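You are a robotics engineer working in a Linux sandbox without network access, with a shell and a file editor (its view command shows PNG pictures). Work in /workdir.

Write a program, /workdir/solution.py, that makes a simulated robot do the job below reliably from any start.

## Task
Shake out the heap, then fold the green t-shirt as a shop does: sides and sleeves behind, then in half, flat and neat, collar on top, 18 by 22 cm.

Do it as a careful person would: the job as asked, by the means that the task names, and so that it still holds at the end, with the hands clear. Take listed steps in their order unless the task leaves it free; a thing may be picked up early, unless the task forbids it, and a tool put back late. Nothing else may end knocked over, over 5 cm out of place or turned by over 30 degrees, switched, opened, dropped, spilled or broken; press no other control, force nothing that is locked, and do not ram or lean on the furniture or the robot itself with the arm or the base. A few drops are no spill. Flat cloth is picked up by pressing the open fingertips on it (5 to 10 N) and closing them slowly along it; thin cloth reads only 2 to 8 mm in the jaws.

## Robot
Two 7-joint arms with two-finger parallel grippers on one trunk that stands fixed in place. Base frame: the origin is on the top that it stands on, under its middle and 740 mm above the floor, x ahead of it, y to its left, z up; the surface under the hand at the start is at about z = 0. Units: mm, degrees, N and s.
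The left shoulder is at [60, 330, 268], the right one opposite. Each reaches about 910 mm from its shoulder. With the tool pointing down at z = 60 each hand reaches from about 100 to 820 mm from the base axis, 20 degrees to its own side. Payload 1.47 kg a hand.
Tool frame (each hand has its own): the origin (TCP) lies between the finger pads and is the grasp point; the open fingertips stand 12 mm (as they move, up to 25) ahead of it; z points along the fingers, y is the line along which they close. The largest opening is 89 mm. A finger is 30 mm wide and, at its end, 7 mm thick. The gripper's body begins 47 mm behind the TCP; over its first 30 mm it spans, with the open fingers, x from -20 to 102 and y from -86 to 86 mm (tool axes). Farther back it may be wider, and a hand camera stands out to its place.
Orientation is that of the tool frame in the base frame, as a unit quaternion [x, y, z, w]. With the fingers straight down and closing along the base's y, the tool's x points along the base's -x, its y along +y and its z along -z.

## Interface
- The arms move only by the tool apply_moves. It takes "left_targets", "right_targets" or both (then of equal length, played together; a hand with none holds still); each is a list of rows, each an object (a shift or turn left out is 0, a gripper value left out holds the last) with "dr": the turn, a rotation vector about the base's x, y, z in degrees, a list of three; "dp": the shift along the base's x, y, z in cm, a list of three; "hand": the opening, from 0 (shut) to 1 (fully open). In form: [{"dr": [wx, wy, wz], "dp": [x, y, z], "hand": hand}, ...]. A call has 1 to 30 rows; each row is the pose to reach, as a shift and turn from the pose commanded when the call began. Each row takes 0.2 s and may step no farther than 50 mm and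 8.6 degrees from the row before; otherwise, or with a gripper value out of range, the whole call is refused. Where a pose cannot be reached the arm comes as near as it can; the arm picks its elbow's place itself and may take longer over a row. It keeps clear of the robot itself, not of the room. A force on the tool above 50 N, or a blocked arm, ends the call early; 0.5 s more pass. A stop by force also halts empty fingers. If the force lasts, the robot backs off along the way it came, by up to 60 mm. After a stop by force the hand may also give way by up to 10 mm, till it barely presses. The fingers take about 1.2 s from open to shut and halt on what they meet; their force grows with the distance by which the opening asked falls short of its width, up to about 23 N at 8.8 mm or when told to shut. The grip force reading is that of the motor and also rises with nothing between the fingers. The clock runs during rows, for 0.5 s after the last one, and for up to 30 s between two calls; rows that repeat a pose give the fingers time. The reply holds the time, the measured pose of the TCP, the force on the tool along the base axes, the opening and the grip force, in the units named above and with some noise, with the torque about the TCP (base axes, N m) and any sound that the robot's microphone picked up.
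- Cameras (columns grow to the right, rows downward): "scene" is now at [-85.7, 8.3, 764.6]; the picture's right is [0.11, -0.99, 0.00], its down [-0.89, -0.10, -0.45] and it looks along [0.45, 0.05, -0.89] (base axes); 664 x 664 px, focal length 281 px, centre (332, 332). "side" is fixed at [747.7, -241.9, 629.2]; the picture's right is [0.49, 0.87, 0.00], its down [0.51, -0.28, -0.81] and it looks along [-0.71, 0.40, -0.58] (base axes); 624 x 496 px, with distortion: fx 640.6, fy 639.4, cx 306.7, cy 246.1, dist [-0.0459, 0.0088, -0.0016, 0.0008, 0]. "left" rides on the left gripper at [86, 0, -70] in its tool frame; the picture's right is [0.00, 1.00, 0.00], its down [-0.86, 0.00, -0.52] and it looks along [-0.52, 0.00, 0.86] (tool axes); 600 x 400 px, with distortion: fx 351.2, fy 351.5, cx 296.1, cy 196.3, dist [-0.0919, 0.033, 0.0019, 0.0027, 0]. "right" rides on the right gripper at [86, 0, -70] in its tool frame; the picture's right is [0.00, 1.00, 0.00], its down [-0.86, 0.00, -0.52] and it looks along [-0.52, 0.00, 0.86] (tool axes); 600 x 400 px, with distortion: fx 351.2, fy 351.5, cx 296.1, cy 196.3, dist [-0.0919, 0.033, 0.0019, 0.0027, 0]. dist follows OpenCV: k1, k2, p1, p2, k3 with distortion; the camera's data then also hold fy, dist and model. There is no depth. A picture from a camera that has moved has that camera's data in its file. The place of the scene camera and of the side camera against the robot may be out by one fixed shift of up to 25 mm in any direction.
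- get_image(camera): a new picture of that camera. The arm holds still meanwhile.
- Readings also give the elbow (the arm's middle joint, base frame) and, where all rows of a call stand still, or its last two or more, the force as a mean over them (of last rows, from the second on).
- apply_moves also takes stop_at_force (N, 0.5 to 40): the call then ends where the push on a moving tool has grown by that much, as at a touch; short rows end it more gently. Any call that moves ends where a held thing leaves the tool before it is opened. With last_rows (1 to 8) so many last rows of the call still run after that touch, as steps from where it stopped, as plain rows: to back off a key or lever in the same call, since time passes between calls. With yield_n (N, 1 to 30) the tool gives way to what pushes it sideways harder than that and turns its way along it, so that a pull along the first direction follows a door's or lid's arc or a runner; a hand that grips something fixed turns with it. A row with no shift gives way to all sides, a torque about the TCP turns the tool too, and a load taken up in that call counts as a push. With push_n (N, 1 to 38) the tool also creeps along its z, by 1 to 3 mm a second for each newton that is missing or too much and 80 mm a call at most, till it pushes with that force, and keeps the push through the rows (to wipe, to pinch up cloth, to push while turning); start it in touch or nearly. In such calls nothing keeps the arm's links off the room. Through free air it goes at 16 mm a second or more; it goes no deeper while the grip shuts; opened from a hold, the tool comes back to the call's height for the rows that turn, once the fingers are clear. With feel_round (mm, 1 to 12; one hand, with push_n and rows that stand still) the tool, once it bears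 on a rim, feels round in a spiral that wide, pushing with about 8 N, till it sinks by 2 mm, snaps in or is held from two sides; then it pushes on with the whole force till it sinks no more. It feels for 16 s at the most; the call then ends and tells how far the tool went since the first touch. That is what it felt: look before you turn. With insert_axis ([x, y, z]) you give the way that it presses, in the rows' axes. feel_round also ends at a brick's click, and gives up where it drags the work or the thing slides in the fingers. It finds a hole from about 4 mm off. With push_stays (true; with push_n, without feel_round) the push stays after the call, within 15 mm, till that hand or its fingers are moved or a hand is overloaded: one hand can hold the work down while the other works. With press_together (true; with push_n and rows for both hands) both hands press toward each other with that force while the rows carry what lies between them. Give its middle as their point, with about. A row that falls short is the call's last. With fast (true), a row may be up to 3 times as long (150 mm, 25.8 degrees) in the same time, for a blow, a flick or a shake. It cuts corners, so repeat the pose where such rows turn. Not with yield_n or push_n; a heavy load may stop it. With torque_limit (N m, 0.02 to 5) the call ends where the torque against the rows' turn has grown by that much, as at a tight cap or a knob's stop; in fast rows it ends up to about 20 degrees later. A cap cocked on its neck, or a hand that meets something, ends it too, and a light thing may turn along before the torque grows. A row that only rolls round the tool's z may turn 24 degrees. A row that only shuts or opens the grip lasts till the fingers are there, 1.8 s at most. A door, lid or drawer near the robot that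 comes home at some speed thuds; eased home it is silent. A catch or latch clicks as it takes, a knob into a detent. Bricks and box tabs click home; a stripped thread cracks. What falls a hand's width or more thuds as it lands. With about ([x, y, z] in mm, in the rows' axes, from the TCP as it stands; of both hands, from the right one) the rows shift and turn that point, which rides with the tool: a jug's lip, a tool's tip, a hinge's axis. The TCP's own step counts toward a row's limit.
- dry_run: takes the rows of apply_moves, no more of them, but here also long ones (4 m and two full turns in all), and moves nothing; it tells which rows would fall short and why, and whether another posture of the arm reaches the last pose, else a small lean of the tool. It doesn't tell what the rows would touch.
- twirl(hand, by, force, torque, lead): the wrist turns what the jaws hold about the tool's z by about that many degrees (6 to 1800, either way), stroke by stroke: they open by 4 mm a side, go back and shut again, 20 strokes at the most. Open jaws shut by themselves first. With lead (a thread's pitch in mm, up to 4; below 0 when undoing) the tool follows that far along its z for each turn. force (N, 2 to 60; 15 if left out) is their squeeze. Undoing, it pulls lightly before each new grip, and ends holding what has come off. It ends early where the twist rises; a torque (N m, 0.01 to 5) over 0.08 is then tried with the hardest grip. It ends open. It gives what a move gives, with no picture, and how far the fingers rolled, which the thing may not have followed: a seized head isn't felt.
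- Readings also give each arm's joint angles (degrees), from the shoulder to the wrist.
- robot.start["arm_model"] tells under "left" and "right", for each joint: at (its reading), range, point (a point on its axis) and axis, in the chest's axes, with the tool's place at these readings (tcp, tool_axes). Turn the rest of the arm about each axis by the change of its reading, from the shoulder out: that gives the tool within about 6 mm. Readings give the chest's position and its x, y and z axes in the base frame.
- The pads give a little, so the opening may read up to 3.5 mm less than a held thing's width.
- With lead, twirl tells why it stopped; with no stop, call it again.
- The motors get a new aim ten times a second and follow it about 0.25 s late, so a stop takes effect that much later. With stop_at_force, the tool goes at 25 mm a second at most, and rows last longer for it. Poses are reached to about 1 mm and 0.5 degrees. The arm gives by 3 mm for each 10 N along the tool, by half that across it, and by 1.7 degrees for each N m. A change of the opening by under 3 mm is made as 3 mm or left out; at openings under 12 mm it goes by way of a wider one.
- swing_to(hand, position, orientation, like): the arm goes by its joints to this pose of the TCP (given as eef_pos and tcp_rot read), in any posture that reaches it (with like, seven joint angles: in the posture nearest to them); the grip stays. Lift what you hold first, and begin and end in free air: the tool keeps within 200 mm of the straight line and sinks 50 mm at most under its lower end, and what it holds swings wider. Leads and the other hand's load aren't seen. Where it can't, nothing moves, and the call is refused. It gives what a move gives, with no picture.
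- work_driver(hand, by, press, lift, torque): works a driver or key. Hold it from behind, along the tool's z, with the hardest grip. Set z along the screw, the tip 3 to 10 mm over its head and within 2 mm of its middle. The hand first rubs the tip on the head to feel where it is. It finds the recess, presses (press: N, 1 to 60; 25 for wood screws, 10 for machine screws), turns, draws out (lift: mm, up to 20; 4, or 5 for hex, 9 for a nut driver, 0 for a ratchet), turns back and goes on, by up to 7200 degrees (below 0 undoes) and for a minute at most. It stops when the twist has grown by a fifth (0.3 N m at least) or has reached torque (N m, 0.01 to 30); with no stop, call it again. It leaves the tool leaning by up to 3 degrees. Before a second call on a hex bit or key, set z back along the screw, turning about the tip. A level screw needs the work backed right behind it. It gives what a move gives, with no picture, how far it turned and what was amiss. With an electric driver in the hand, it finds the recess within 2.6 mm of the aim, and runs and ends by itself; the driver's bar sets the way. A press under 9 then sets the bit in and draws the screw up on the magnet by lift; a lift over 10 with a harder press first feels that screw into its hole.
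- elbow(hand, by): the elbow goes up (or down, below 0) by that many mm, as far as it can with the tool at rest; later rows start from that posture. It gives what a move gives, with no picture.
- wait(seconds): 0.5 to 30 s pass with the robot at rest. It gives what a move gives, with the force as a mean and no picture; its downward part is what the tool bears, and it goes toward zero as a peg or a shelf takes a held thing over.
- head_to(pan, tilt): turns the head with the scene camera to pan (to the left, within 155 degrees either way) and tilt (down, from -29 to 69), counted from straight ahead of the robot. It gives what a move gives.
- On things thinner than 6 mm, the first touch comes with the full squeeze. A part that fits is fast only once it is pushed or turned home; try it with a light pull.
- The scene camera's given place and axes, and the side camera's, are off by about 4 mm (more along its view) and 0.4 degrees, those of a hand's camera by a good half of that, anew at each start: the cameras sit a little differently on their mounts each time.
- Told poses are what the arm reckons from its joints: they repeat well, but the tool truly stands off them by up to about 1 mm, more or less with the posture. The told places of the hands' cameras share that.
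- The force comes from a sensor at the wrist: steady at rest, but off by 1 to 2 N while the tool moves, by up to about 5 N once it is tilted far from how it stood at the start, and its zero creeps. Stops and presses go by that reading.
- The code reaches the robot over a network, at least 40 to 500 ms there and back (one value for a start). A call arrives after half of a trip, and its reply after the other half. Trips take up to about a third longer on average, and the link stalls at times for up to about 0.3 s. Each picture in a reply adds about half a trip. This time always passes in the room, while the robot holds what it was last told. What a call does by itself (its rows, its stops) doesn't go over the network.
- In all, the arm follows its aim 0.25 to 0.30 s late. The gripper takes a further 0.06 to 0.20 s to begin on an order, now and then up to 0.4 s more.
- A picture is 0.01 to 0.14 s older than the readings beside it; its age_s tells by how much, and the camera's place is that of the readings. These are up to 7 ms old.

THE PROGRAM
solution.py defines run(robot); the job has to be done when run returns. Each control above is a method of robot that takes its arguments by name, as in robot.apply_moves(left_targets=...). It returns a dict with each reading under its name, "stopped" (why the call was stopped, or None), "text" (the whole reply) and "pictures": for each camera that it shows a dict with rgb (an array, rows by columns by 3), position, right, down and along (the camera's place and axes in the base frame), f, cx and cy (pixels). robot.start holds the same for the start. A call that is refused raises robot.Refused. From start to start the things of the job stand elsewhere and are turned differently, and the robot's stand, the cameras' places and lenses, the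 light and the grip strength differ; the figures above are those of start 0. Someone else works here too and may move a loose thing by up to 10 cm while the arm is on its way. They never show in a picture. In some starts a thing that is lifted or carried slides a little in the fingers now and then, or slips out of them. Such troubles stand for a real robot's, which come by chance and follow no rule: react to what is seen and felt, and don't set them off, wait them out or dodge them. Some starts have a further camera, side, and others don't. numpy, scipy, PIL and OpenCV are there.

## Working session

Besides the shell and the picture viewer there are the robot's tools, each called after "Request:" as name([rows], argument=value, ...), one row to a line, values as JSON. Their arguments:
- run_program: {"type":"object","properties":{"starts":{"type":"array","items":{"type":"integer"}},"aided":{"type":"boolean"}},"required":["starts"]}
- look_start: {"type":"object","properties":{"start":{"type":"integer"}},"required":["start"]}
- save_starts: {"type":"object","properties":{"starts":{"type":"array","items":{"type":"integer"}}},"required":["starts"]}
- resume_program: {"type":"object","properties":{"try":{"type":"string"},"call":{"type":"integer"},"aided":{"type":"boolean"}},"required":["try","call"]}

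Start 0 reads:
time_s: 0.0
left_eef_pos: [356.5, 162.2, 353.7]
left_tcp_rot: [0.0, 1.0, -0.001, 0.0]
left_contact_force: [0.0, 0.0, 0.0]
left_moment: [0.0, 0.0, 0.0]
left_gripper_width: 88.9
left_grip_force: 0.0
left_joint angles: [65.4, -30.5, -26.3, 121.1, -12.9, 86.7, -136.9]
left_elbow: [35.9, 437.9, 544.0]
right_eef_pos: [419.3, -195.7, 317.1]
right_tcp_rot: [-0.001, 1.0, 0.0, 0.0]
right_contact_force: [0.0, 0.0, 0.0]
right_moment: [0.0, 0.0, 0.0]
right_gripper_width: 88.9
right_grip_force: 0.0
right_joint angles: [35.4, -19.1, -12.6, 121.1, -4.2, 77.7, -155.7]
right_elbow: [28.2, -367.0, 562.0]
chest position: [0.1, -0.1, 268.2]
chest axes: [[1.0, 0.0004, 0.0], [-0.0004, 1.0, 0.0], [0.0, 0.0, 1.0]]
head pan, tilt: [6.5, 63.1]
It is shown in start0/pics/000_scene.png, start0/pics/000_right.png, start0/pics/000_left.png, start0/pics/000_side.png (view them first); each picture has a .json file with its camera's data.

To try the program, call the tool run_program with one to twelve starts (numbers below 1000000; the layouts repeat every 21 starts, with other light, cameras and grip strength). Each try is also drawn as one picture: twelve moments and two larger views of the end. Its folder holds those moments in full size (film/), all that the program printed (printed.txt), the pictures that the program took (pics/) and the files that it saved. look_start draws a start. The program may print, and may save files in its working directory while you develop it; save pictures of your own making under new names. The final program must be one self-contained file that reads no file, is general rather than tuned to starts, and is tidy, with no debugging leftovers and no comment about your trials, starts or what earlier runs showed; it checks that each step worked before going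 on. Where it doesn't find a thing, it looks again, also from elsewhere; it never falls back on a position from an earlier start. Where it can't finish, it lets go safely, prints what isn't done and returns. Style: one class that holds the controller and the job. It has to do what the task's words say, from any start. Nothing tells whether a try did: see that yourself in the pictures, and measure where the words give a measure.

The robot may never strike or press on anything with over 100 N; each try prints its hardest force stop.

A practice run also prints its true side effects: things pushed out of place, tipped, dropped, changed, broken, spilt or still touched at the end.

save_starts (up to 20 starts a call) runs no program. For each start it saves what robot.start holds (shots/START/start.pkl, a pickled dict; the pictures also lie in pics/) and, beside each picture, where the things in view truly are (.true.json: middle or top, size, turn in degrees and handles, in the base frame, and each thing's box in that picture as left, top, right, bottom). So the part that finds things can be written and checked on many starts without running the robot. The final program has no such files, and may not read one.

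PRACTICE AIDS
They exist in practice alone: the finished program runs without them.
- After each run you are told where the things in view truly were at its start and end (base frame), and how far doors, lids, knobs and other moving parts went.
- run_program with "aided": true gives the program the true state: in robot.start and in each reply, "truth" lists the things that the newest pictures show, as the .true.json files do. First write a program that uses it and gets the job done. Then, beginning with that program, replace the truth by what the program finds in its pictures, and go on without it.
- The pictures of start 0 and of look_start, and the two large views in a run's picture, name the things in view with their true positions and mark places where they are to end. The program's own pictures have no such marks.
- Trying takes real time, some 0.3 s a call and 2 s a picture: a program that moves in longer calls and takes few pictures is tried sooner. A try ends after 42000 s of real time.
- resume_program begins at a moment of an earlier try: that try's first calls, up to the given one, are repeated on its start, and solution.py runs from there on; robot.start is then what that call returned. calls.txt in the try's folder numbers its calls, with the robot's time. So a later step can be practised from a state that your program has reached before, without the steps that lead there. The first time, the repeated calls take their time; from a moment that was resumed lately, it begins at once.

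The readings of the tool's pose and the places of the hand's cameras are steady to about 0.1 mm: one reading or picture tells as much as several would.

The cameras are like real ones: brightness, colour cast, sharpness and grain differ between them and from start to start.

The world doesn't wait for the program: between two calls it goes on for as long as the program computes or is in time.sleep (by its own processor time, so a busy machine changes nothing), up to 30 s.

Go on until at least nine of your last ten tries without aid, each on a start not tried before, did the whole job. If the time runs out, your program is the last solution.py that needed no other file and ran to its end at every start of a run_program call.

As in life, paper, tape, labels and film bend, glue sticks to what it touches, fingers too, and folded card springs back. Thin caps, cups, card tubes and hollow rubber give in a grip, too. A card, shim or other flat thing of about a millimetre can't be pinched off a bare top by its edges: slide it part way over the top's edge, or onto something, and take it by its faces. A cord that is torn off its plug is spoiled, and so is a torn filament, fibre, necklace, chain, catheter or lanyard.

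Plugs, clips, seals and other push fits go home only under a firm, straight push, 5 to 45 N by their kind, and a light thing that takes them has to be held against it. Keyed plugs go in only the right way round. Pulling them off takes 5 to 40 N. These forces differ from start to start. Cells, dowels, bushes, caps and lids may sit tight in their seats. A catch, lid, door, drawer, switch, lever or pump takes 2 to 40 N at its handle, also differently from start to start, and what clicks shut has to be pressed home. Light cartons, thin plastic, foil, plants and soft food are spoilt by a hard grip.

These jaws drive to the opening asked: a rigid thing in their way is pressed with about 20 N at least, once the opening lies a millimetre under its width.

```bash
cd /workdir; ls -laR . | head -50; cat start0/pics/*.json; nproc; free -g; python3 -c "import numpy, scipy, cv2, PIL; print(numpy.__version__, scipy.__version__, cv2.__version__, PIL.__version__)"; python3 --version; pip list 2>/dev/null
```

```text
.:
total 16
drwxr-xr-x  4 agent agent 4096 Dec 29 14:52 .
drwxr-xr-x 22 root  root  4096 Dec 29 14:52 ..
drwxr-xr-x  2 agent agent 4096 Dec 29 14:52 pics
drwxr-xr-x  3 agent agent 4096 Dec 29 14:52 start0

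./pics:
total 8
drwxr-xr-x 2 agent agent 4096 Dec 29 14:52 .
drwxr-xr-x 4 agent agent 4096 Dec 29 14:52 ..

./start0:
total 12
drwxr-xr-x 3 agent agent 4096 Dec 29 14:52 .
drwxr-xr-x 4 agent agent 4096 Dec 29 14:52 ..
drwxr-xr-x 2 agent agent 4096 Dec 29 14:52 pics

./start0/pics:
total 1452
drwxr-xr-x 2 agent agent   4096 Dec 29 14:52 .
drwxr-xr-x 3 agent agent   4096 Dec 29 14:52 ..
-rw-r--r-- 1 agent agent    268 Jan  1  1970 000_left.json
-rw-r--r-- 1 agent agent 280581 Jan  1  1970 000_left.png
-rw-r--r-- 1 agent agent    270 Jan  1  1970 000_right.json
-rw-r--r-- 1 agent agent 285938 Jan  1  1970 000_right.png
-rw-r--r-- 1 agent agent    189 Jan  1  1970 000_scene.json
-rw-r--r-- 1 agent agent 554693 Jan  1  1970 000_scene.png
-rw-r--r-- 1 agent agent    273 Jan  1  1970 000_side.json
-rw-r--r-- 1 agent agent 332287 Jan  1  1970 000_side.png
{"position": [270.6, 162.2, 425.5], "right": [-0.0015, 1.0, -0.0004], "down": [0.8566, 0.0014, 0.516], "along": [0.516, 0.0004, -0.8566], "f": 351.2, "cx": 296.1, "cy": 196.3, "fy": 351.5, "dist": [-0.0919, 0.033, 0.0019, 0.0027, 0], "model": "radial", "age_s": 0.016}{"position": [333.0, -194.7, 387.7], "right": [-0.0019, 1.0, 0.0006], "down": [0.8569, 0.0014, 0.5156], "along": [0.5156, 0.0014, -0.8569], "f": 351.2, "cx": 296.1, "cy": 196.3, "fy": 351.5, "dist": [-0.0919, 0.033, 0.0019, 0.0027, 0], "model": "radial", "age_s": 0.044}{"position": [-85.7, 8.3, 764.6], "right": [0.1127, -0.9936, 0.0], "down": [-0.8863, -0.1005, -0.452], "along": [0.4492, 0.051, -0.892], "f": 280.6, "cx": 332.0, "cy": 332.0, "age_s": 0.03}{"position": [747.7, -241.9, 629.2], "right": [0.4867, 0.8736, 0.0], "down": [0.5072, -0.2826, -0.8142], "along": [-0.7113, 0.3962, -0.5806], "f": 640.6, "cx": 306.7, "cy": 246.1, "fy": 639.4, "dist": [-0.0459, 0.0088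, -0.0016, 0.0008, 0], "model": "radial", "age_s": 0.11}2
               total        used        free      shared  buff/cache   available
Mem:               3           0           3           0           0           3
Swap:              0           0           0
2.3.5 1.16.1 4.12.0 12.3.0
Python 3.13.15
```

View /workdir/start0/pics/000_scene.png

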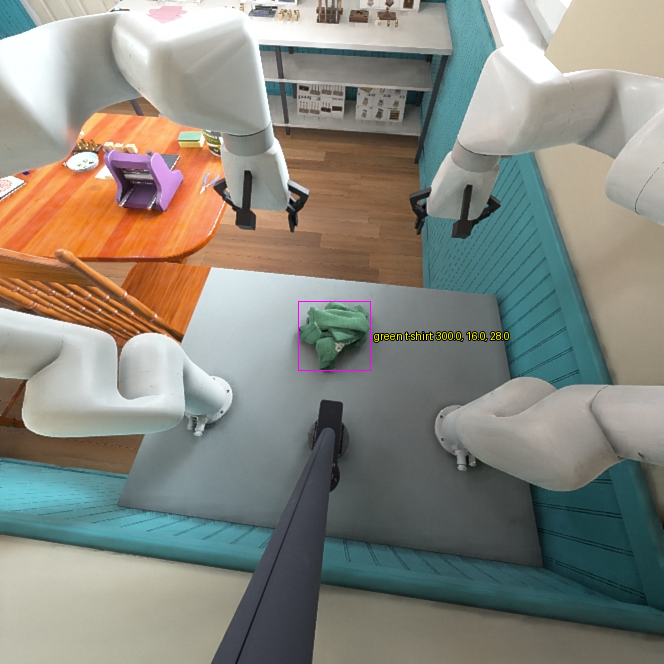

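View /workdir/start0/pics/000_right.png

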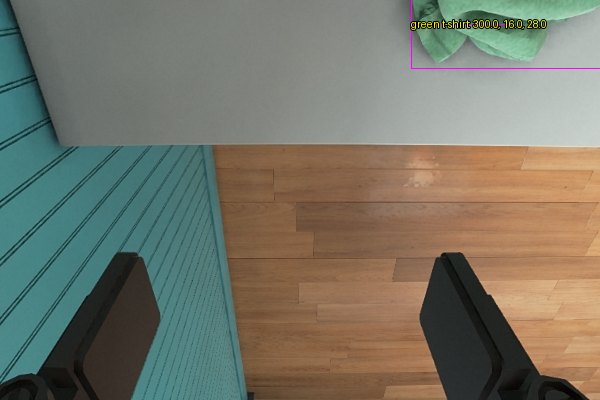

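View /workdir/start0/pics/000_left.png

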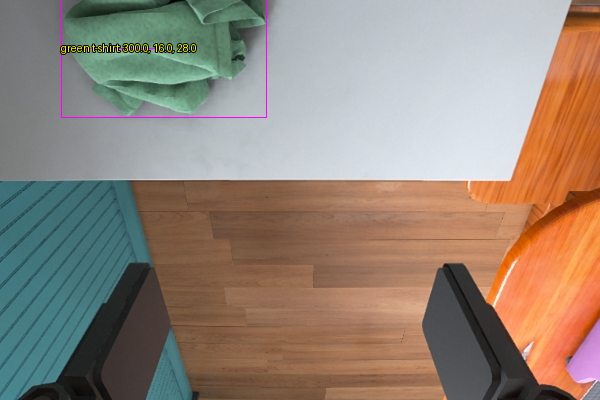

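View /workdir/start0/pics/000_side.png

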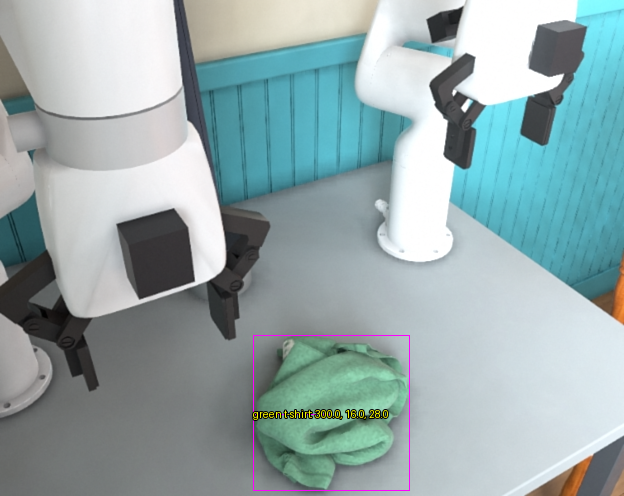

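Request:
save_starts(starts=[0,1,2,3,4,5,6,7,8,9,10,11,12,13,14,15,16,17,18,19])

```text
shots/0: start.pkl, pics/000_scene.true.json, pics/000_right.true.json, pics/000_left.true.json, pics/000_side.true.json
shots/1: start.pkl, pics/000_scene.true.json, pics/000_right.true.json, pics/000_left.true.json, pics/000_side.true.json
shots/2: start.pkl, pics/000_scene.true.json, pics/000_right.true.json, pics/000_left.true.json, pics/000_side.true.json
shots/3: start.pkl, pics/000_scene.true.json, pics/000_right.true.json, pics/000_left.true.json, pics/000_side.true.json
shots/4: start.pkl, pics/000_scene.true.json, pics/000_right.true.json, pics/000_left.true.json, pics/000_side.true.json
shots/5: start.pkl, pics/000_scene.true.json, pics/000_right.true.json, pics/000_left.true.json, pics/000_side.true.json
shots/6: start.pkl, pics/000_scene.true.json, pics/000_right.true.json, pics/000_left.true.json, pics/000_side.true.json
shots/7: start.pkl, pics/000_scene.true.json, pics/000_right.true.json, pics/000_left.true.json, pics/000_side.true.json
shots/8: start.pkl, pics/000_scene.true.json, pics/000_right.true.json, pics/000_left.true.json, pics/000_side.true.json
shots/9: start.pkl, pics/000_scene.true.json, pics/000_right.true.json, pics/000_left.true.json, pics/000_side.true.json
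shots/10: start.pkl, pics/000_scene.true.json, pics/000_right.true.json, pics/000_left.true.json, pics/000_side.true.json
shots/11: start.pkl, pics/000_scene.true.json, pics/000_right.true.json, pics/000_left.true.json, pics/000_side.true.json
shots/12: start.pkl, pics/000_scene.true.json, pics/000_right.true.json, pics/000_left.true.json, pics/000_side.true.json
shots/13: start.pkl, pics/000_scene.true.json, pics/000_right.true.json, pics/000_left.true.json, pics/000_side.true.json
shots/14: start.pkl, pics/000_scene.true.json, pics/000_right.true.json, pics/000_left.true.json, pics/000_side.true.json
shots/15: start.pkl, pics/000_scene.true.json, pics/000_right.true.json, pics/000_left.true.json, pics/000_side.true.json
shots/16: start.pkl, pics/000_scene.true.json, pics/000_right.true.json, pics/000_left.true.json, pics/000_side.true.json
shots/17: start.pkl, pics/000_scene.true.json, pics/000_right.true.json, pics/000_left.true.json, pics/000_side.true.json
shots/18: start.pkl, pics/000_scene.true.json, pics/000_right.true.json, pics/000_left.true.json, pics/000_side.true.json
shots/19: start.pkl, pics/000_scene.true.json, pics/000_right.true.json, pics/000_left.true.json, pics/000_side.true.json
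```

Request:
look_start(start=1)

```text
time_s: 0.0
left_eef_pos: [384.5, 75.0, 364.7]
left_tcp_rot: [0.0, 1.0, 0.0, 0.0]
left_contact_force: [0.0, 0.0, 0.0]
left_moment: [0.0, 0.0, 0.0]
left_gripper_width: 88.8
left_grip_force: 0.0
left_joint angles: [39.8, -12.4, -1.4, 107.6, -0.3, 84.8, -141.5]
left_elbow: [51.9, 338.1, 565.0]
right_eef_pos: [422.0, -317.6, 259.1]
right_tcp_rot: [0.0, 1.0, 0.0, 0.0]
right_contact_force: [0.0, 0.0, 0.0]
right_moment: [0.0, 0.0, 0.0]
right_gripper_width: 88.8
right_grip_force: 0.1
right_joint angles: [-50.4, -32.0, 43.6, 132.5, 22.4, 73.1, 161.7]
right_elbow: [10.0, -212.1, 536.9]
chest position: [-0.1, -0.1, 268.1]
chest axes: [[1.0, 0.0, 0.0], [0.0, 1.0, 0.0], [0.0, 0.0, 1.0]]
head pan, tilt: [-7.3, 64.7]
pictures: runs/002_start1/pics/000_scene.png, runs/002_start1/pics/000_right.png, runs/002_start1/pics/000_left.png, runs/002_start1/pics/000_side.png
```

```bash
cd /workdir; ls -R shots/0 runs; for i in 0 1 2; do cat shots/$i/pics/000_scene.true.json; echo; done; python3 -c "
import pickle
d=pickle.load(open('shots/0/start.pkl','rb'))
for k,v in d.items():
    if k=='pictures':
        for c,p in v.items(): print(c,{a:(b if a!='rgb' else b.shape) for a,b in p.items()})
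    else: print(k,repr(v))
"
```

```text
runs:
002_start1

runs/002_start1:
pics

runs/002_start1/pics:
000_left.json
000_left.png
000_right.json
000_right.png
000_scene.json
000_scene.png
000_side.json
000_side.png

shots/0:
pics
start.pkl

shots/0/pics:
000_left.json
000_left.png
000_left.true.json
000_right.json
000_right.png
000_right.true.json
000_scene.json
000_scene.png
000_scene.true.json
000_side.json
000_side.png
000_side.true.json
{"time_s": 0.0, "things": [{"name": "green t-shirt", "centre": [300.0, 16.0, 28.0], "corners": [[178.0, 49.0, 8.0], [310.0, -83.0, 38.0], [401.0, -48.0, 13.0], [301.0, 128.0, 11.0]], "top_z": 73.0, "own_corners": [[365.0, 7.0, 2.0], [325.0, 90.0, 2.0], [291.0, 113.0, 1.0], [355.0, -59.0, 1.0]], "lies_open": 0.2, "neck": [199.0, 23.0, 2.0], "box": [298, 301, 370, 370]}]}
{"time_s": 0.0, "things": [{"name": "green t-shirt", "centre": [259.0, -51.0, 28.0], "corners": [[166.0, 34.0, 8.0], [221.0, -143.0, 38.0], [318.0, -156.0, 13.0], [311.0, 48.0, 11.0]], "top_z": 73.0, "own_corners": [[312.0, -90.0, 2.0], [315.0, 2.0, 2.0], [295.0, 38.0, 1.0], [272.0, -144.0, 1.0]], "lies_open": 0.2, "neck": [172.0, 2.0, 2.0], "box": [290, 293, 375, 369]}]}
{"time_s": 0.0, "things": [{"name": "green t-shirt", "centre": [175.0, 21.0, 28.0], "corners": [[300.0, -1.0, 8.0], [158.0, 119.0, 38.0], [69.0, 77.0, 13.0], [185.0, -91.0, 11.0]], "top_z": 73.0, "own_corners": [[110.0, 25.0, 2.0], [157.0, -54.0, 2.0], [193.0, -74.0, 1.0], [114.0, 92.0, 1.0]], "lies_open": 0.2, "neck": [278.0, 23.0, 2.0], "box": [301, 294, 375, 363]}]}
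stopped None
text 'time_s: 0.0\nleft_eef_pos: [356.5, 162.2, 353.7]\nleft_tcp_rot: [0.0, 1.0, -0.001, 0.0]\nleft_contact_force: [0.0, 0.0, 0.0]\nleft_moment: [0.0, 0.0, 0.0]\nleft_gripper_width: 88.9\nleft_grip_force: 0.0\nleft_joint angles: [65.4, -30.5, -26.3, 121.1, -12.9, 86.7, -136.9]\nleft_elbow: [35.9, 437.9, 544.0]\nright_eef_pos: [419.3, -195.7, 317.1]\nright_tcp_rot: [-0.001, 1.0, 0.0, 0.0]\nright_contact_force: [0.0, 0.0, 0.0]\nright_moment: [0.0, 0.0, 0.0]\nright_gripper_width: 88.9\nright_grip_force: 0.0\nright_joint angles: [35.4, -19.1, -12.6, 121.1, -4.2, 77.7, -155.7]\nright_elbow: [28.2, -367.0, 562.0]\nchest position: [0.1, -0.1, 268.2]\nchest axes: [[1.0, 0.0004, 0.0], [-0.0004, 1.0, 0.0], [0.0, 0.0, 1.0]]\nhead pan, tilt: [6.5, 63.1]'
time_s 0.0
left_eef_pos [356.5, 162.2, 353.7]
left_tcp_rot [0.0, 1.0, -0.001, 0.0]
left_contact_force [0.0, 0.0, 0.0]
left_moment [0.0, 0.0, 0.0]
left_gripper_width 88.9
left_grip_force 0.0
left_joint angles [65.4, -30.5, -26.3, 121.1, -12.9, 86.7, -136.9]
left_elbow [35.9, 437.9, 544.0]
right_eef_pos [419.3, -195.7, 317.1]
right_tcp_rot [-0.001, 1.0, 0.0, 0.0]
right_contact_force [0.0, 0.0, 0.0]
right_moment [0.0, 0.0, 0.0]
right_gripper_width 88.9
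right_grip_force 0.0
right_joint angles [35.4, -19.1, -12.6, 121.1, -4.2, 77.7, -155.7]
right_elbow [28.2, -367.0, 562.0]
chest position [0.1, -0.1, 268.2]
chest axes [[1.0, 0.0004, 0.0], [-0.0004, 1.0, 0.0], [0.0, 0.0, 1.0]]
head pan, tilt [6.5, 63.1]
scene {'position': array([-85.7,   8.3, 764.6]), 'right': array([ 0.1127, -0.9936,  0.    ]), 'down': array([-0.8863, -0.1005, -0.452 ]), 'along': array([ 0.4492,  0.051 , -0.892 ]), 'f': 280.6, 'cx': 332.0, 'cy': 332.0, 'age_s': 0.03, 'rgb': (664, 664, 3)}
right {'position': array([ 333. , -194.7,  387.7]), 'right': array([-1.9e-03,  1.0e+00,  6.0e-04]), 'down': array([0.8569, 0.0014, 0.5156]), 'along': array([ 0.5156,  0.0014, -0.8569]), 'f': 351.2, 'cx': 296.1, 'cy': 196.3, 'fy': 351.5, 'dist': array([-0.0919,  0.033 ,  0.0019,  0.0027,  0.    ]), 'model': 'radial', 'age_s': 0.044, 'rgb': (400, 600, 3)}
left {'position': array([270.6, 162.2, 425.5]), 'right': array([-1.5e-03,  1.0e+00, -4.0e-04]), 'down': array([0.8566, 0.0014, 0.516 ]), 'along': array([ 5.160e-01,  4.000e-04, -8.566e-01]), 'f': 351.2, 'cx': 296.1, 'cy': 196.3, 'fy': 351.5, 'dist': array([-0.0919,  0.033 ,  0.0019,  0.0027,  0.    ]), 'model': 'radial', 'age_s': 0.016, 'rgb': (400, 600, 3)}
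side {'position': array([ 747.7, -241.9,  629.2]), 'right': array([0.4867, 0.8736, 0.    ]), 'down': array([ 0.5072, -0.2826, -0.8142]), 'along': array([-0.7113,  0.3962, -0.5806]), 'f': 640.6, 'cx': 306.7, 'cy': 246.1, 'fy': 639.4, 'dist': array([-0.0459,  0.0088, -0.0016,  0.0008,  0.    ]), 'model': 'radial', 'age_s': 0.11, 'rgb': (496, 624, 3)}
arm_model {'left': {'at': [65.37, -30.45, -26.28, 121.1, -12.93, 86.73, -136.94], 'range': [[-175.0, 175.0], [-116.0, 118.0], [-175.0, 175.0], [-3.0, 181.0], [-175.0, 175.0], [-95.0, 178.0], [-175.0, 175.0]], 'point': [[60.0, 330.0, 0.0], [60.0, 330.0, 0.0], [-1.9, 465.0, 252.6], [36.2, 437.8, 276.5], [301.0, 214.1, 332.6], [301.0, 214.1, 332.6], [356.5, 162.1, 235.7]], 'axis': [[0.0, 0.0, -1.0], [0.909, 0.4168, 0.0], [0.2112, -0.4607, -0.8621], [0.656, 0.7206, -0.2244], [-0.7295, 0.6816, 0.0562], [0.6827, 0.7307, -0.0009], [0.0, 0.0012, 1.0]], 'slides': [False, False, False, False, False, False, False], 'tcp': [356.5, 161.9, 85.9], 'tool_axes': [[-1.0, -0.0001, 0.0], [-0.0001, 1.0, -0.0012], [0.0, -0.0012, -1.0]]}, 'right': {'at': [35.36, -19.13, -12.58, 121.08, -4.19, 77.68, -155.7], 'range': [[-175.0, 175.0], [-116.0, 118.0], [-175.0, 175.0], [-3.0, 181.0], [-175.0, 175.0], [-95.0, 178.0], [-175.0, 175.0]], 'point': [[60.0, -330.0, 0.0], [60.0, -330.0, 0.0], [-18.3, -385.6, 276.9], [27.8, -366.9, 293.6], [350.0, -227.3, 295.9], [350.0, -227.3, 295.9], [419.2, -195.9, 198.9]], 'axis': [[0.0, 0.0, 1.0], [-0.5787, 0.8155, 0.0], [-0.2673, -0.1897, 0.9448], [-0.397, 0.915, 0.0714], [0.89, 0.4028, -0.2138], [-0.4124, 0.911, 0.0], [-0.0003, -0.0001, -1.0]], 'slides': [False, False, False, False, False, False, False], 'tcp': [419.2, -196.0, 49.1], 'tool_axes': [[-1.0, -0.0009, 0.0003], [-0.0009, 1.0, -0.0001], [-0.0003, -0.0001, -1.0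]]}}
```

```bash
cd /workdir; mkdir -p v; python3 -c "
import pickle,cv2,numpy as np,json
ims=[]
for i in range(20):
    d=pickle.load(open(f'shots/{i}/start.pkl','rb'))
    p=d['pictures']['scene']
    print(i,list(d['pictures']),p['rgb'].shape,p['position'],p['f'],p.get('dist'),d['left_eef_pos'],d['right_eef_pos'], d['pictures']['left']['rgb'].shape, d['pictures']['left']['f'])
    print('   ',open(f'shots/{i}/pics/000_scene.true.json').read())
    im=cv2.resize(p['rgb'][:,:,::-1],(500,500),interpolation=cv2.INTER_AREA).copy()
    cv2.putText(im,str(i),(10,30),0,1,(0,0,255),2)
    ims.append(im)
cv2.imwrite('v/a.png',np.vstack([np.hstack(ims[r*4:r*4+4]) for r in range(3)]))
cv2.imwrite('v/b.png',np.vstack([np.hstack(ims[r*4:r*4+4]) for r in range(3,5)]))
"
```

```text
0 ['scene', 'right', 'left', 'side'] (664, 664, 3) [-85.7   8.3 764.6] 280.6 None [356.5, 162.2, 353.7] [419.3, -195.7, 317.1] (400, 600, 3) 351.2
    {"time_s": 0.0, "things": [{"name": "green t-shirt", "centre": [300.0, 16.0, 28.0], "corners": [[178.0, 49.0, 8.0], [310.0, -83.0, 38.0], [401.0, -48.0, 13.0], [301.0, 128.0, 11.0]], "top_z": 73.0, "own_corners": [[365.0, 7.0, 2.0], [325.0, 90.0, 2.0], [291.0, 113.0, 1.0], [355.0, -59.0, 1.0]], "lies_open": 0.2, "neck": [199.0, 23.0, 2.0], "box": [298, 301, 370, 370]}]}
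1 ['scene', 'right', 'left', 'side'] (664, 664, 3) [-88.3  -9.2 762.6] 316.0 None [384.5, 75.0, 364.7] [422.0, -317.6, 259.1] (400, 600, 3) 351.2
    {"time_s": 0.0, "things": [{"name": "green t-shirt", "centre": [259.0, -51.0, 28.0], "corners": [[166.0, 34.0, 8.0], [221.0, -143.0, 38.0], [318.0, -156.0, 13.0], [311.0, 48.0, 11.0]], "top_z": 73.0, "own_corners": [[312.0, -90.0, 2.0], [315.0, 2.0, 2.0], [295.0, 38.0, 1.0], [272.0, -144.0, 1.0]], "lies_open": 0.2, "neck": [172.0, 2.0, 2.0], "box": [290, 293, 375, 369]}]}
2 ['scene', 'right', 'left', 'side'] (664, 664, 3) [-95.2   7.3 757.5] 269.5 None [417.9, 198.6, 292.0] [378.7, -99.6, 357.6] (400, 600, 3) 351.2
    {"time_s": 0.0, "things": [{"name": "green t-shirt", "centre": [175.0, 21.0, 28.0], "corners": [[300.0, -1.0, 8.0], [158.0, 119.0, 38.0], [69.0, 77.0, 13.0], [185.0, -91.0, 11.0]], "top_z": 73.0, "own_corners": [[110.0, 25.0, 2.0], [157.0, -54.0, 2.0], [193.0, -74.0, 1.0], [114.0, 92.0, 1.0]], "lies_open": 0.2, "neck": [278.0, 23.0, 2.0], "box": [301, 294, 375, 363]}]}
3 ['scene', 'right', 'left', 'side'] (664, 664, 3) [-87.4  -5.1 763. ] 293.6 None [462.9, 14.7, 319.6] [483.5, -353.2, 279.8] (400, 600, 3) 351.2
    {"time_s": 0.0, "things": [{"name": "green t-shirt", "centre": [226.0, 6.0, 28.0], "corners": [[103.0, 35.0, 8.0], [238.0, -93.0, 38.0], [329.0, -57.0, 13.0], [224.0, 118.0, 11.0]], "top_z": 73.0, "own_corners": [[291.0, -2.0, 2.0], [249.0, 80.0, 2.0], [215.0, 101.0, 1.0], [283.0, -69.0, 1.0]], "lies_open": 0.21, "neck": [124.0, 10.0, 2.0], "box": [281, 318, 358, 399]}]}
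4 ['scene', 'right', 'left', 'side'] (664, 664, 3) [-90.9 -16.9 761.8] 259.2 None [461.9, 31.5, 316.9] [398.9, -339.8, 322.1] (400, 600, 3) 351.2
    {"time_s": 0.0, "things": [{"name": "green t-shirt", "centre": [234.0, -117.0, 28.0], "corners": [[129.0, -46.0, 8.0], [210.0, -214.0, 38.0], [308.0, -211.0, 13.0], [271.0, -11.0, 11.0]], "top_z": 73.0, "own_corners": [[292.0, -147.0, 2.0], [281.0, -56.0, 2.0], [257.0, -23.0, 1.0], [261.0, -206.0, 1.0]], "lies_open": 0.2, "neck": [140.0, -77.0, 2.0], "box": [309, 306, 378, 374]}]}
5 ['scene', 'right', 'left', 'side'] (664, 664, 3) [-91.8 -22.6 762.2] 279.9 None [456.2, 78.6, 258.8] [360.1, -291.4, 322.9] (400, 600, 3) 351.2
    {"time_s": 0.0, "things": [{"name": "green t-shirt", "centre": [273.0, -110.0, 28.0], "corners": [[162.0, -50.0, 8.0], [259.0, -209.0, 38.0], [357.0, -196.0, 13.0], [300.0, -1.0, 11.0]], "top_z": 73.0, "own_corners": [[334.0, -134.0, 2.0], [315.0, -44.0, 2.0], [287.0, -14.0, 1.0], [309.0, -196.0, 1.0]], "lies_open": 0.2, "neck": [176.0, -80.0, 2.0], "box": [278, 287, 349, 358]}]}
6 ['scene', 'right', 'left', 'side'] (664, 664, 3) [-84.3   6.7 765.6] 267.0 None [464.4, 391.8, 334.2] [386.7, -63.5, 325.4] (400, 600, 3) 351.2
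    {"time_s": 0.0, "things": [{"name": "green t-shirt", "centre": [160.0, 35.0, 28.0], "corners": [[279.0, -9.0, 8.0], [160.0, 134.0, 38.0], [65.0, 109.0, 13.0], [149.0, -77.0, 11.0]], "top_z": 73.0, "own_corners": [[96.0, 50.0, 2.0], [128.0, -36.0, 2.0], [160.0, -62.0, 1.0], [112.0, 115.0, 1.0]], "lies_open": 0.21, "neck": [261.0, 18.0, 2.0], "box": [297, 346, 374, 416]}]}
7 ['scene', 'right', 'left', 'side'] (664, 664, 3) [-94.6   3.1 757.7] 335.9 None [365.7, 140.0, 358.1] [396.6, -239.0, 269.9] (400, 600, 3) 351.2
    {"time_s": 0.0, "things": [{"name": "green t-shirt", "centre": [297.0, 26.0, 28.0], "corners": [[175.0, 60.0, 8.0], [305.0, -73.0, 38.0], [398.0, -40.0, 13.0], [299.0, 138.0, 11.0]], "top_z": 73.0, "own_corners": [[362.0, 16.0, 2.0], [323.0, 99.0, 2.0], [289.0, 122.0, 1.0], [351.0, -50.0, 1.0]], "lies_open": 0.2, "neck": [196.0, 34.0, 2.0], "box": [292, 255, 377, 337]}]}
8 ['scene', 'right', 'left', 'side'] (664, 664, 3) [-91.4  13.3 760.8] 299.0 None [377.9, 101.3, 326.8] [413.2, -208.4, 260.3] (400, 600, 3) 351.2
    {"time_s": 0.0, "things": [{"name": "green t-shirt", "centre": [252.0, 11.0, 28.0], "corners": [[144.0, 76.0, 8.0], [233.0, -87.0, 38.0], [331.0, -80.0, 13.0], [284.0, 118.0, 11.0]], "top_z": 73.0, "own_corners": [[312.0, -16.0, 2.0], [297.0, 74.0, 2.0], [270.0, 105.0, 1.0], [284.0, -77.0, 1.0]], "lies_open": 0.21, "neck": [156.0, 46.0, 2.0], "box": [310, 297, 392, 369]}]}
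9 ['scene', 'right', 'left', 'side'] (664, 664, 3) [-94.4  14.1 758.9] 254.0 None [373.4, 369.2, 330.2] [524.1, -2.0, 288.8] (400, 600, 3) 351.2
    {"time_s": 0.0, "things": [{"name": "green t-shirt", "centre": [185.0, 112.0, 28.0], "corners": [[272.0, 21.0, 8.0], [228.0, 201.0, 38.0], [132.0, 219.0, 13.0], [126.0, 16.0, 11.0]], "top_z": 73.0, "own_corners": [[134.0, 153.0, 2.0], [125.0, 62.0, 2.0], [143.0, 25.0, 1.0], [177.0, 205.0, 1.0]], "lies_open": 0.21, "neck": [268.0, 53.0, 2.0], "box": [286, 311, 357, 366]}]}
10 ['scene', 'right', 'left', 'side'] (664, 664, 3) [-81.2 -14.4 769.1] 284.1 None [378.3, 99.0, 335.9] [377.2, -268.1, 348.8] (400, 600, 3) 351.2
    {"time_s": 0.0, "things": [{"name": "green t-shirt", "centre": [192.0, -43.0, 28.0], "corners": [[105.0, 49.0, 8.0], [148.0, -132.0, 38.0], [244.0, -151.0, 13.0], [251.0, 53.0, 11.0]], "top_z": 73.0, "own_corners": [[243.0, -85.0, 2.0], [252.0, 7.0, 2.0], [235.0, 44.0, 1.0], [199.0, -136.0, 1.0]], "lies_open": 0.2, "neck": [109.0, 17.0, 2.0], "box": [289, 349, 370, 424]}]}
11 ['scene', 'right', 'left', 'side'] (664, 664, 3) [-89.4   5.4 761.5] 279.9 None [388.8, 47.1, 292.7] [373.2, -273.4, 298.6] (400, 600, 3) 351.2
    {"time_s": 0.0, "things": [{"name": "green t-shirt", "centre": [184.0, -47.0, 28.0], "corners": [[62.0, -15.0, 8.0], [194.0, -146.0, 38.0], [285.0, -111.0, 13.0], [184.0, 65.0, 11.0]], "top_z": 73.0, "own_corners": [[249.0, -56.0, 2.0], [209.0, 27.0, 2.0], [175.0, 49.0, 1.0], [239.0, -122.0, 1.0]], "lies_open": 0.2, "neck": [83.0, -40.0, 2.0], "box": [313, 325, 390, 402]}]}
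12 ['scene', 'right', 'left', 'side'] (664, 664, 3) [-83.3 -17.9 768. ] 271.5 None [366.7, 137.5, 340.1] [423.8, -186.5, 270.9] (400, 600, 3) 351.2
    {"time_s": 0.0, "things": [{"name": "green t-shirt", "centre": [307.0, -65.0, 28.0], "corners": [[206.0, 11.0, 8.0], [277.0, -161.0, 38.0], [375.0, -164.0, 13.0], [349.0, 38.0, 11.0]], "top_z": 73.0, "own_corners": [[363.0, -99.0, 2.0], [357.0, -7.0, 2.0], [334.0, 27.0, 1.0], [329.0, -156.0, 1.0]], "lies_open": 0.2, "neck": [215.0, -20.0, 2.0], "box": [280, 315, 349, 382]}]}
13 ['scene', 'right', 'left', 'side'] (664, 664, 3) [-81.6  13.4 768.6] 261.4 None [428.8, 172.7, 285.8] [346.2, -183.2, 336.9] (400, 600, 3) 351.2
    {"time_s": 0.0, "things": [{"name": "green t-shirt", "centre": [325.0, 33.0, 28.0], "corners": [[203.0, 66.0, 8.0], [334.0, -66.0, 38.0], [426.0, -32.0, 13.0], [326.0, 145.0, 11.0]], "top_z": 73.0, "own_corners": [[390.0, 24.0, 2.0], [350.0, 107.0, 2.0], [317.0, 130.0, 1.0], [380.0, -43.0, 1.0]], "lies_open": 0.21, "neck": [223.0, 41.0, 2.0], "box": [316, 309, 382, 371]}]}
14 ['scene', 'right', 'left', 'side'] (664, 664, 3) [-89.4  16.3 762.7] 307.2 None [410.2, 411.1, 313.5] [462.5, -22.3, 307.7] (400, 600, 3) 351.2
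    {"time_s": 0.0, "things": [{"name": "green t-shirt", "centre": [239.0, 95.0, 28.0], "corners": [[349.0, 33.0, 8.0], [255.0, 194.0, 38.0], [157.0, 183.0, 13.0], [210.0, -13.0, 11.0]], "top_z": 73.0, "own_corners": [[178.0, 121.0, 2.0], [196.0, 30.0, 2.0], [223.0, 0.0, 1.0], [205.0, 182.0, 1.0]], "lies_open": 0.2, "neck": [335.0, 63.0, 2.0], "box": [281, 299, 367, 367]}]}
15 ['scene', 'right', 'left', 'side'] (664, 664, 3) [-87.5 -14.3 763.8] 300.2 None [462.2, 9.3, 298.8] [376.4, -326.0, 332.1] (400, 600, 3) 351.2
    {"time_s": 0.0, "things": [{"name": "green t-shirt", "centre": [273.0, -98.0, 28.0], "corners": [[152.0, -61.0, 8.0], [279.0, -198.0, 38.0], [372.0, -167.0, 13.0], [278.0, 14.0, 11.0]], "top_z": 73.0, "own_corners": [[338.0, -110.0, 2.0], [301.0, -26.0, 2.0], [268.0, -2.0, 1.0], [325.0, -176.0, 1.0]], "lies_open": 0.2, "neck": [172.0, -87.0, 2.0], "box": [302, 301, 378, 379]}]}
16 ['scene', 'right', 'left', 'side'] (664, 664, 3) [-76.8   3.3 772.2] 253.2 None [433.8, 161.5, 271.4] [345.3, -184.2, 338.6] (400, 600, 3) 351.2
    {"time_s": 0.0, "things": [{"name": "green t-shirt", "centre": [295.0, -59.0, 28.0], "corners": [[178.0, -12.0, 8.0], [292.0, -158.0, 38.0], [387.0, -135.0, 13.0], [309.0, 52.0, 11.0]], "top_z": 73.0, "own_corners": [[358.0, -76.0, 2.0], [329.0, 11.0, 2.0], [298.0, 38.0, 1.0], [340.0, -141.0, 1.0]], "lies_open": 0.2, "neck": [195.0, -40.0, 2.0], "box": [325, 337, 392, 402]}]}
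17 ['scene', 'right', 'left', 'side'] (664, 664, 3) [-86.1 -11.3 764.5] 339.8 None [369.3, 129.7, 301.1] [428.9, -174.2, 303.0] (400, 600, 3) 351.2
    {"time_s": 0.0, "things": [{"name": "green t-shirt", "centre": [285.0, -71.0, 28.0], "corners": [[163.0, -38.0, 8.0], [294.0, -170.0, 38.0], [386.0, -136.0, 13.0], [286.0, 41.0, 11.0]], "top_z": 73.0, "own_corners": [[350.0, -80.0, 2.0], [310.0, 3.0, 2.0], [276.0, 25.0, 1.0], [340.0, -146.0, 1.0]], "lies_open": 0.21, "neck": [184.0, -64.0, 2.0], "box": [294, 292, 380, 379]}]}
18 ['scene', 'right', 'left', 'side'] (664, 664, 3) [-94.7   4.9 757.7] 292.1 None [379.5, 97.6, 362.2] [428.7, -175.6, 305.2] (400, 600, 3) 351.2
    {"time_s": 0.0, "things": [{"name": "green t-shirt", "centre": [299.0, 25.0, 28.0], "corners": [[174.0, 49.0, 8.0], [314.0, -73.0, 38.0], [404.0, -33.0, 13.0], [291.0, 137.0, 11.0]], "top_z": 73.0, "own_corners": [[364.0, 20.0, 2.0], [318.0, 100.0, 2.0], [283.0, 120.0, 1.0], [358.0, -47.0, 1.0]], "lies_open": 0.2, "neck": [196.0, 25.0, 2.0], "box": [291, 272, 367, 347]}]}
19 ['scene', 'right', 'left', 'side'] (664, 664, 3) [-79.8   1.7 769.3] 290.3 None [374.8, 112.9, 354.9] [423.2, -187.6, 270.7] (400, 600, 3) 351.2
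    {"time_s": 0.0, "things": [{"name": "green t-shirt", "centre": [292.0, -43.0, 28.0], "corners": [[185.0, 26.0, 8.0], [270.0, -140.0, 38.0], [368.0, -135.0, 13.0], [327.0, 64.0, 11.0]], "top_z": 73.0, "own_corners": [[351.0, -71.0, 2.0], [338.0, 20.0, 2.0], [313.0, 52.0, 1.0], [321.0, -131.0, 1.0]], "lies_open": 0.2, "neck": [197.0, -5.0, 2.0], "box": [303, 321, 380, 391]}]}
```

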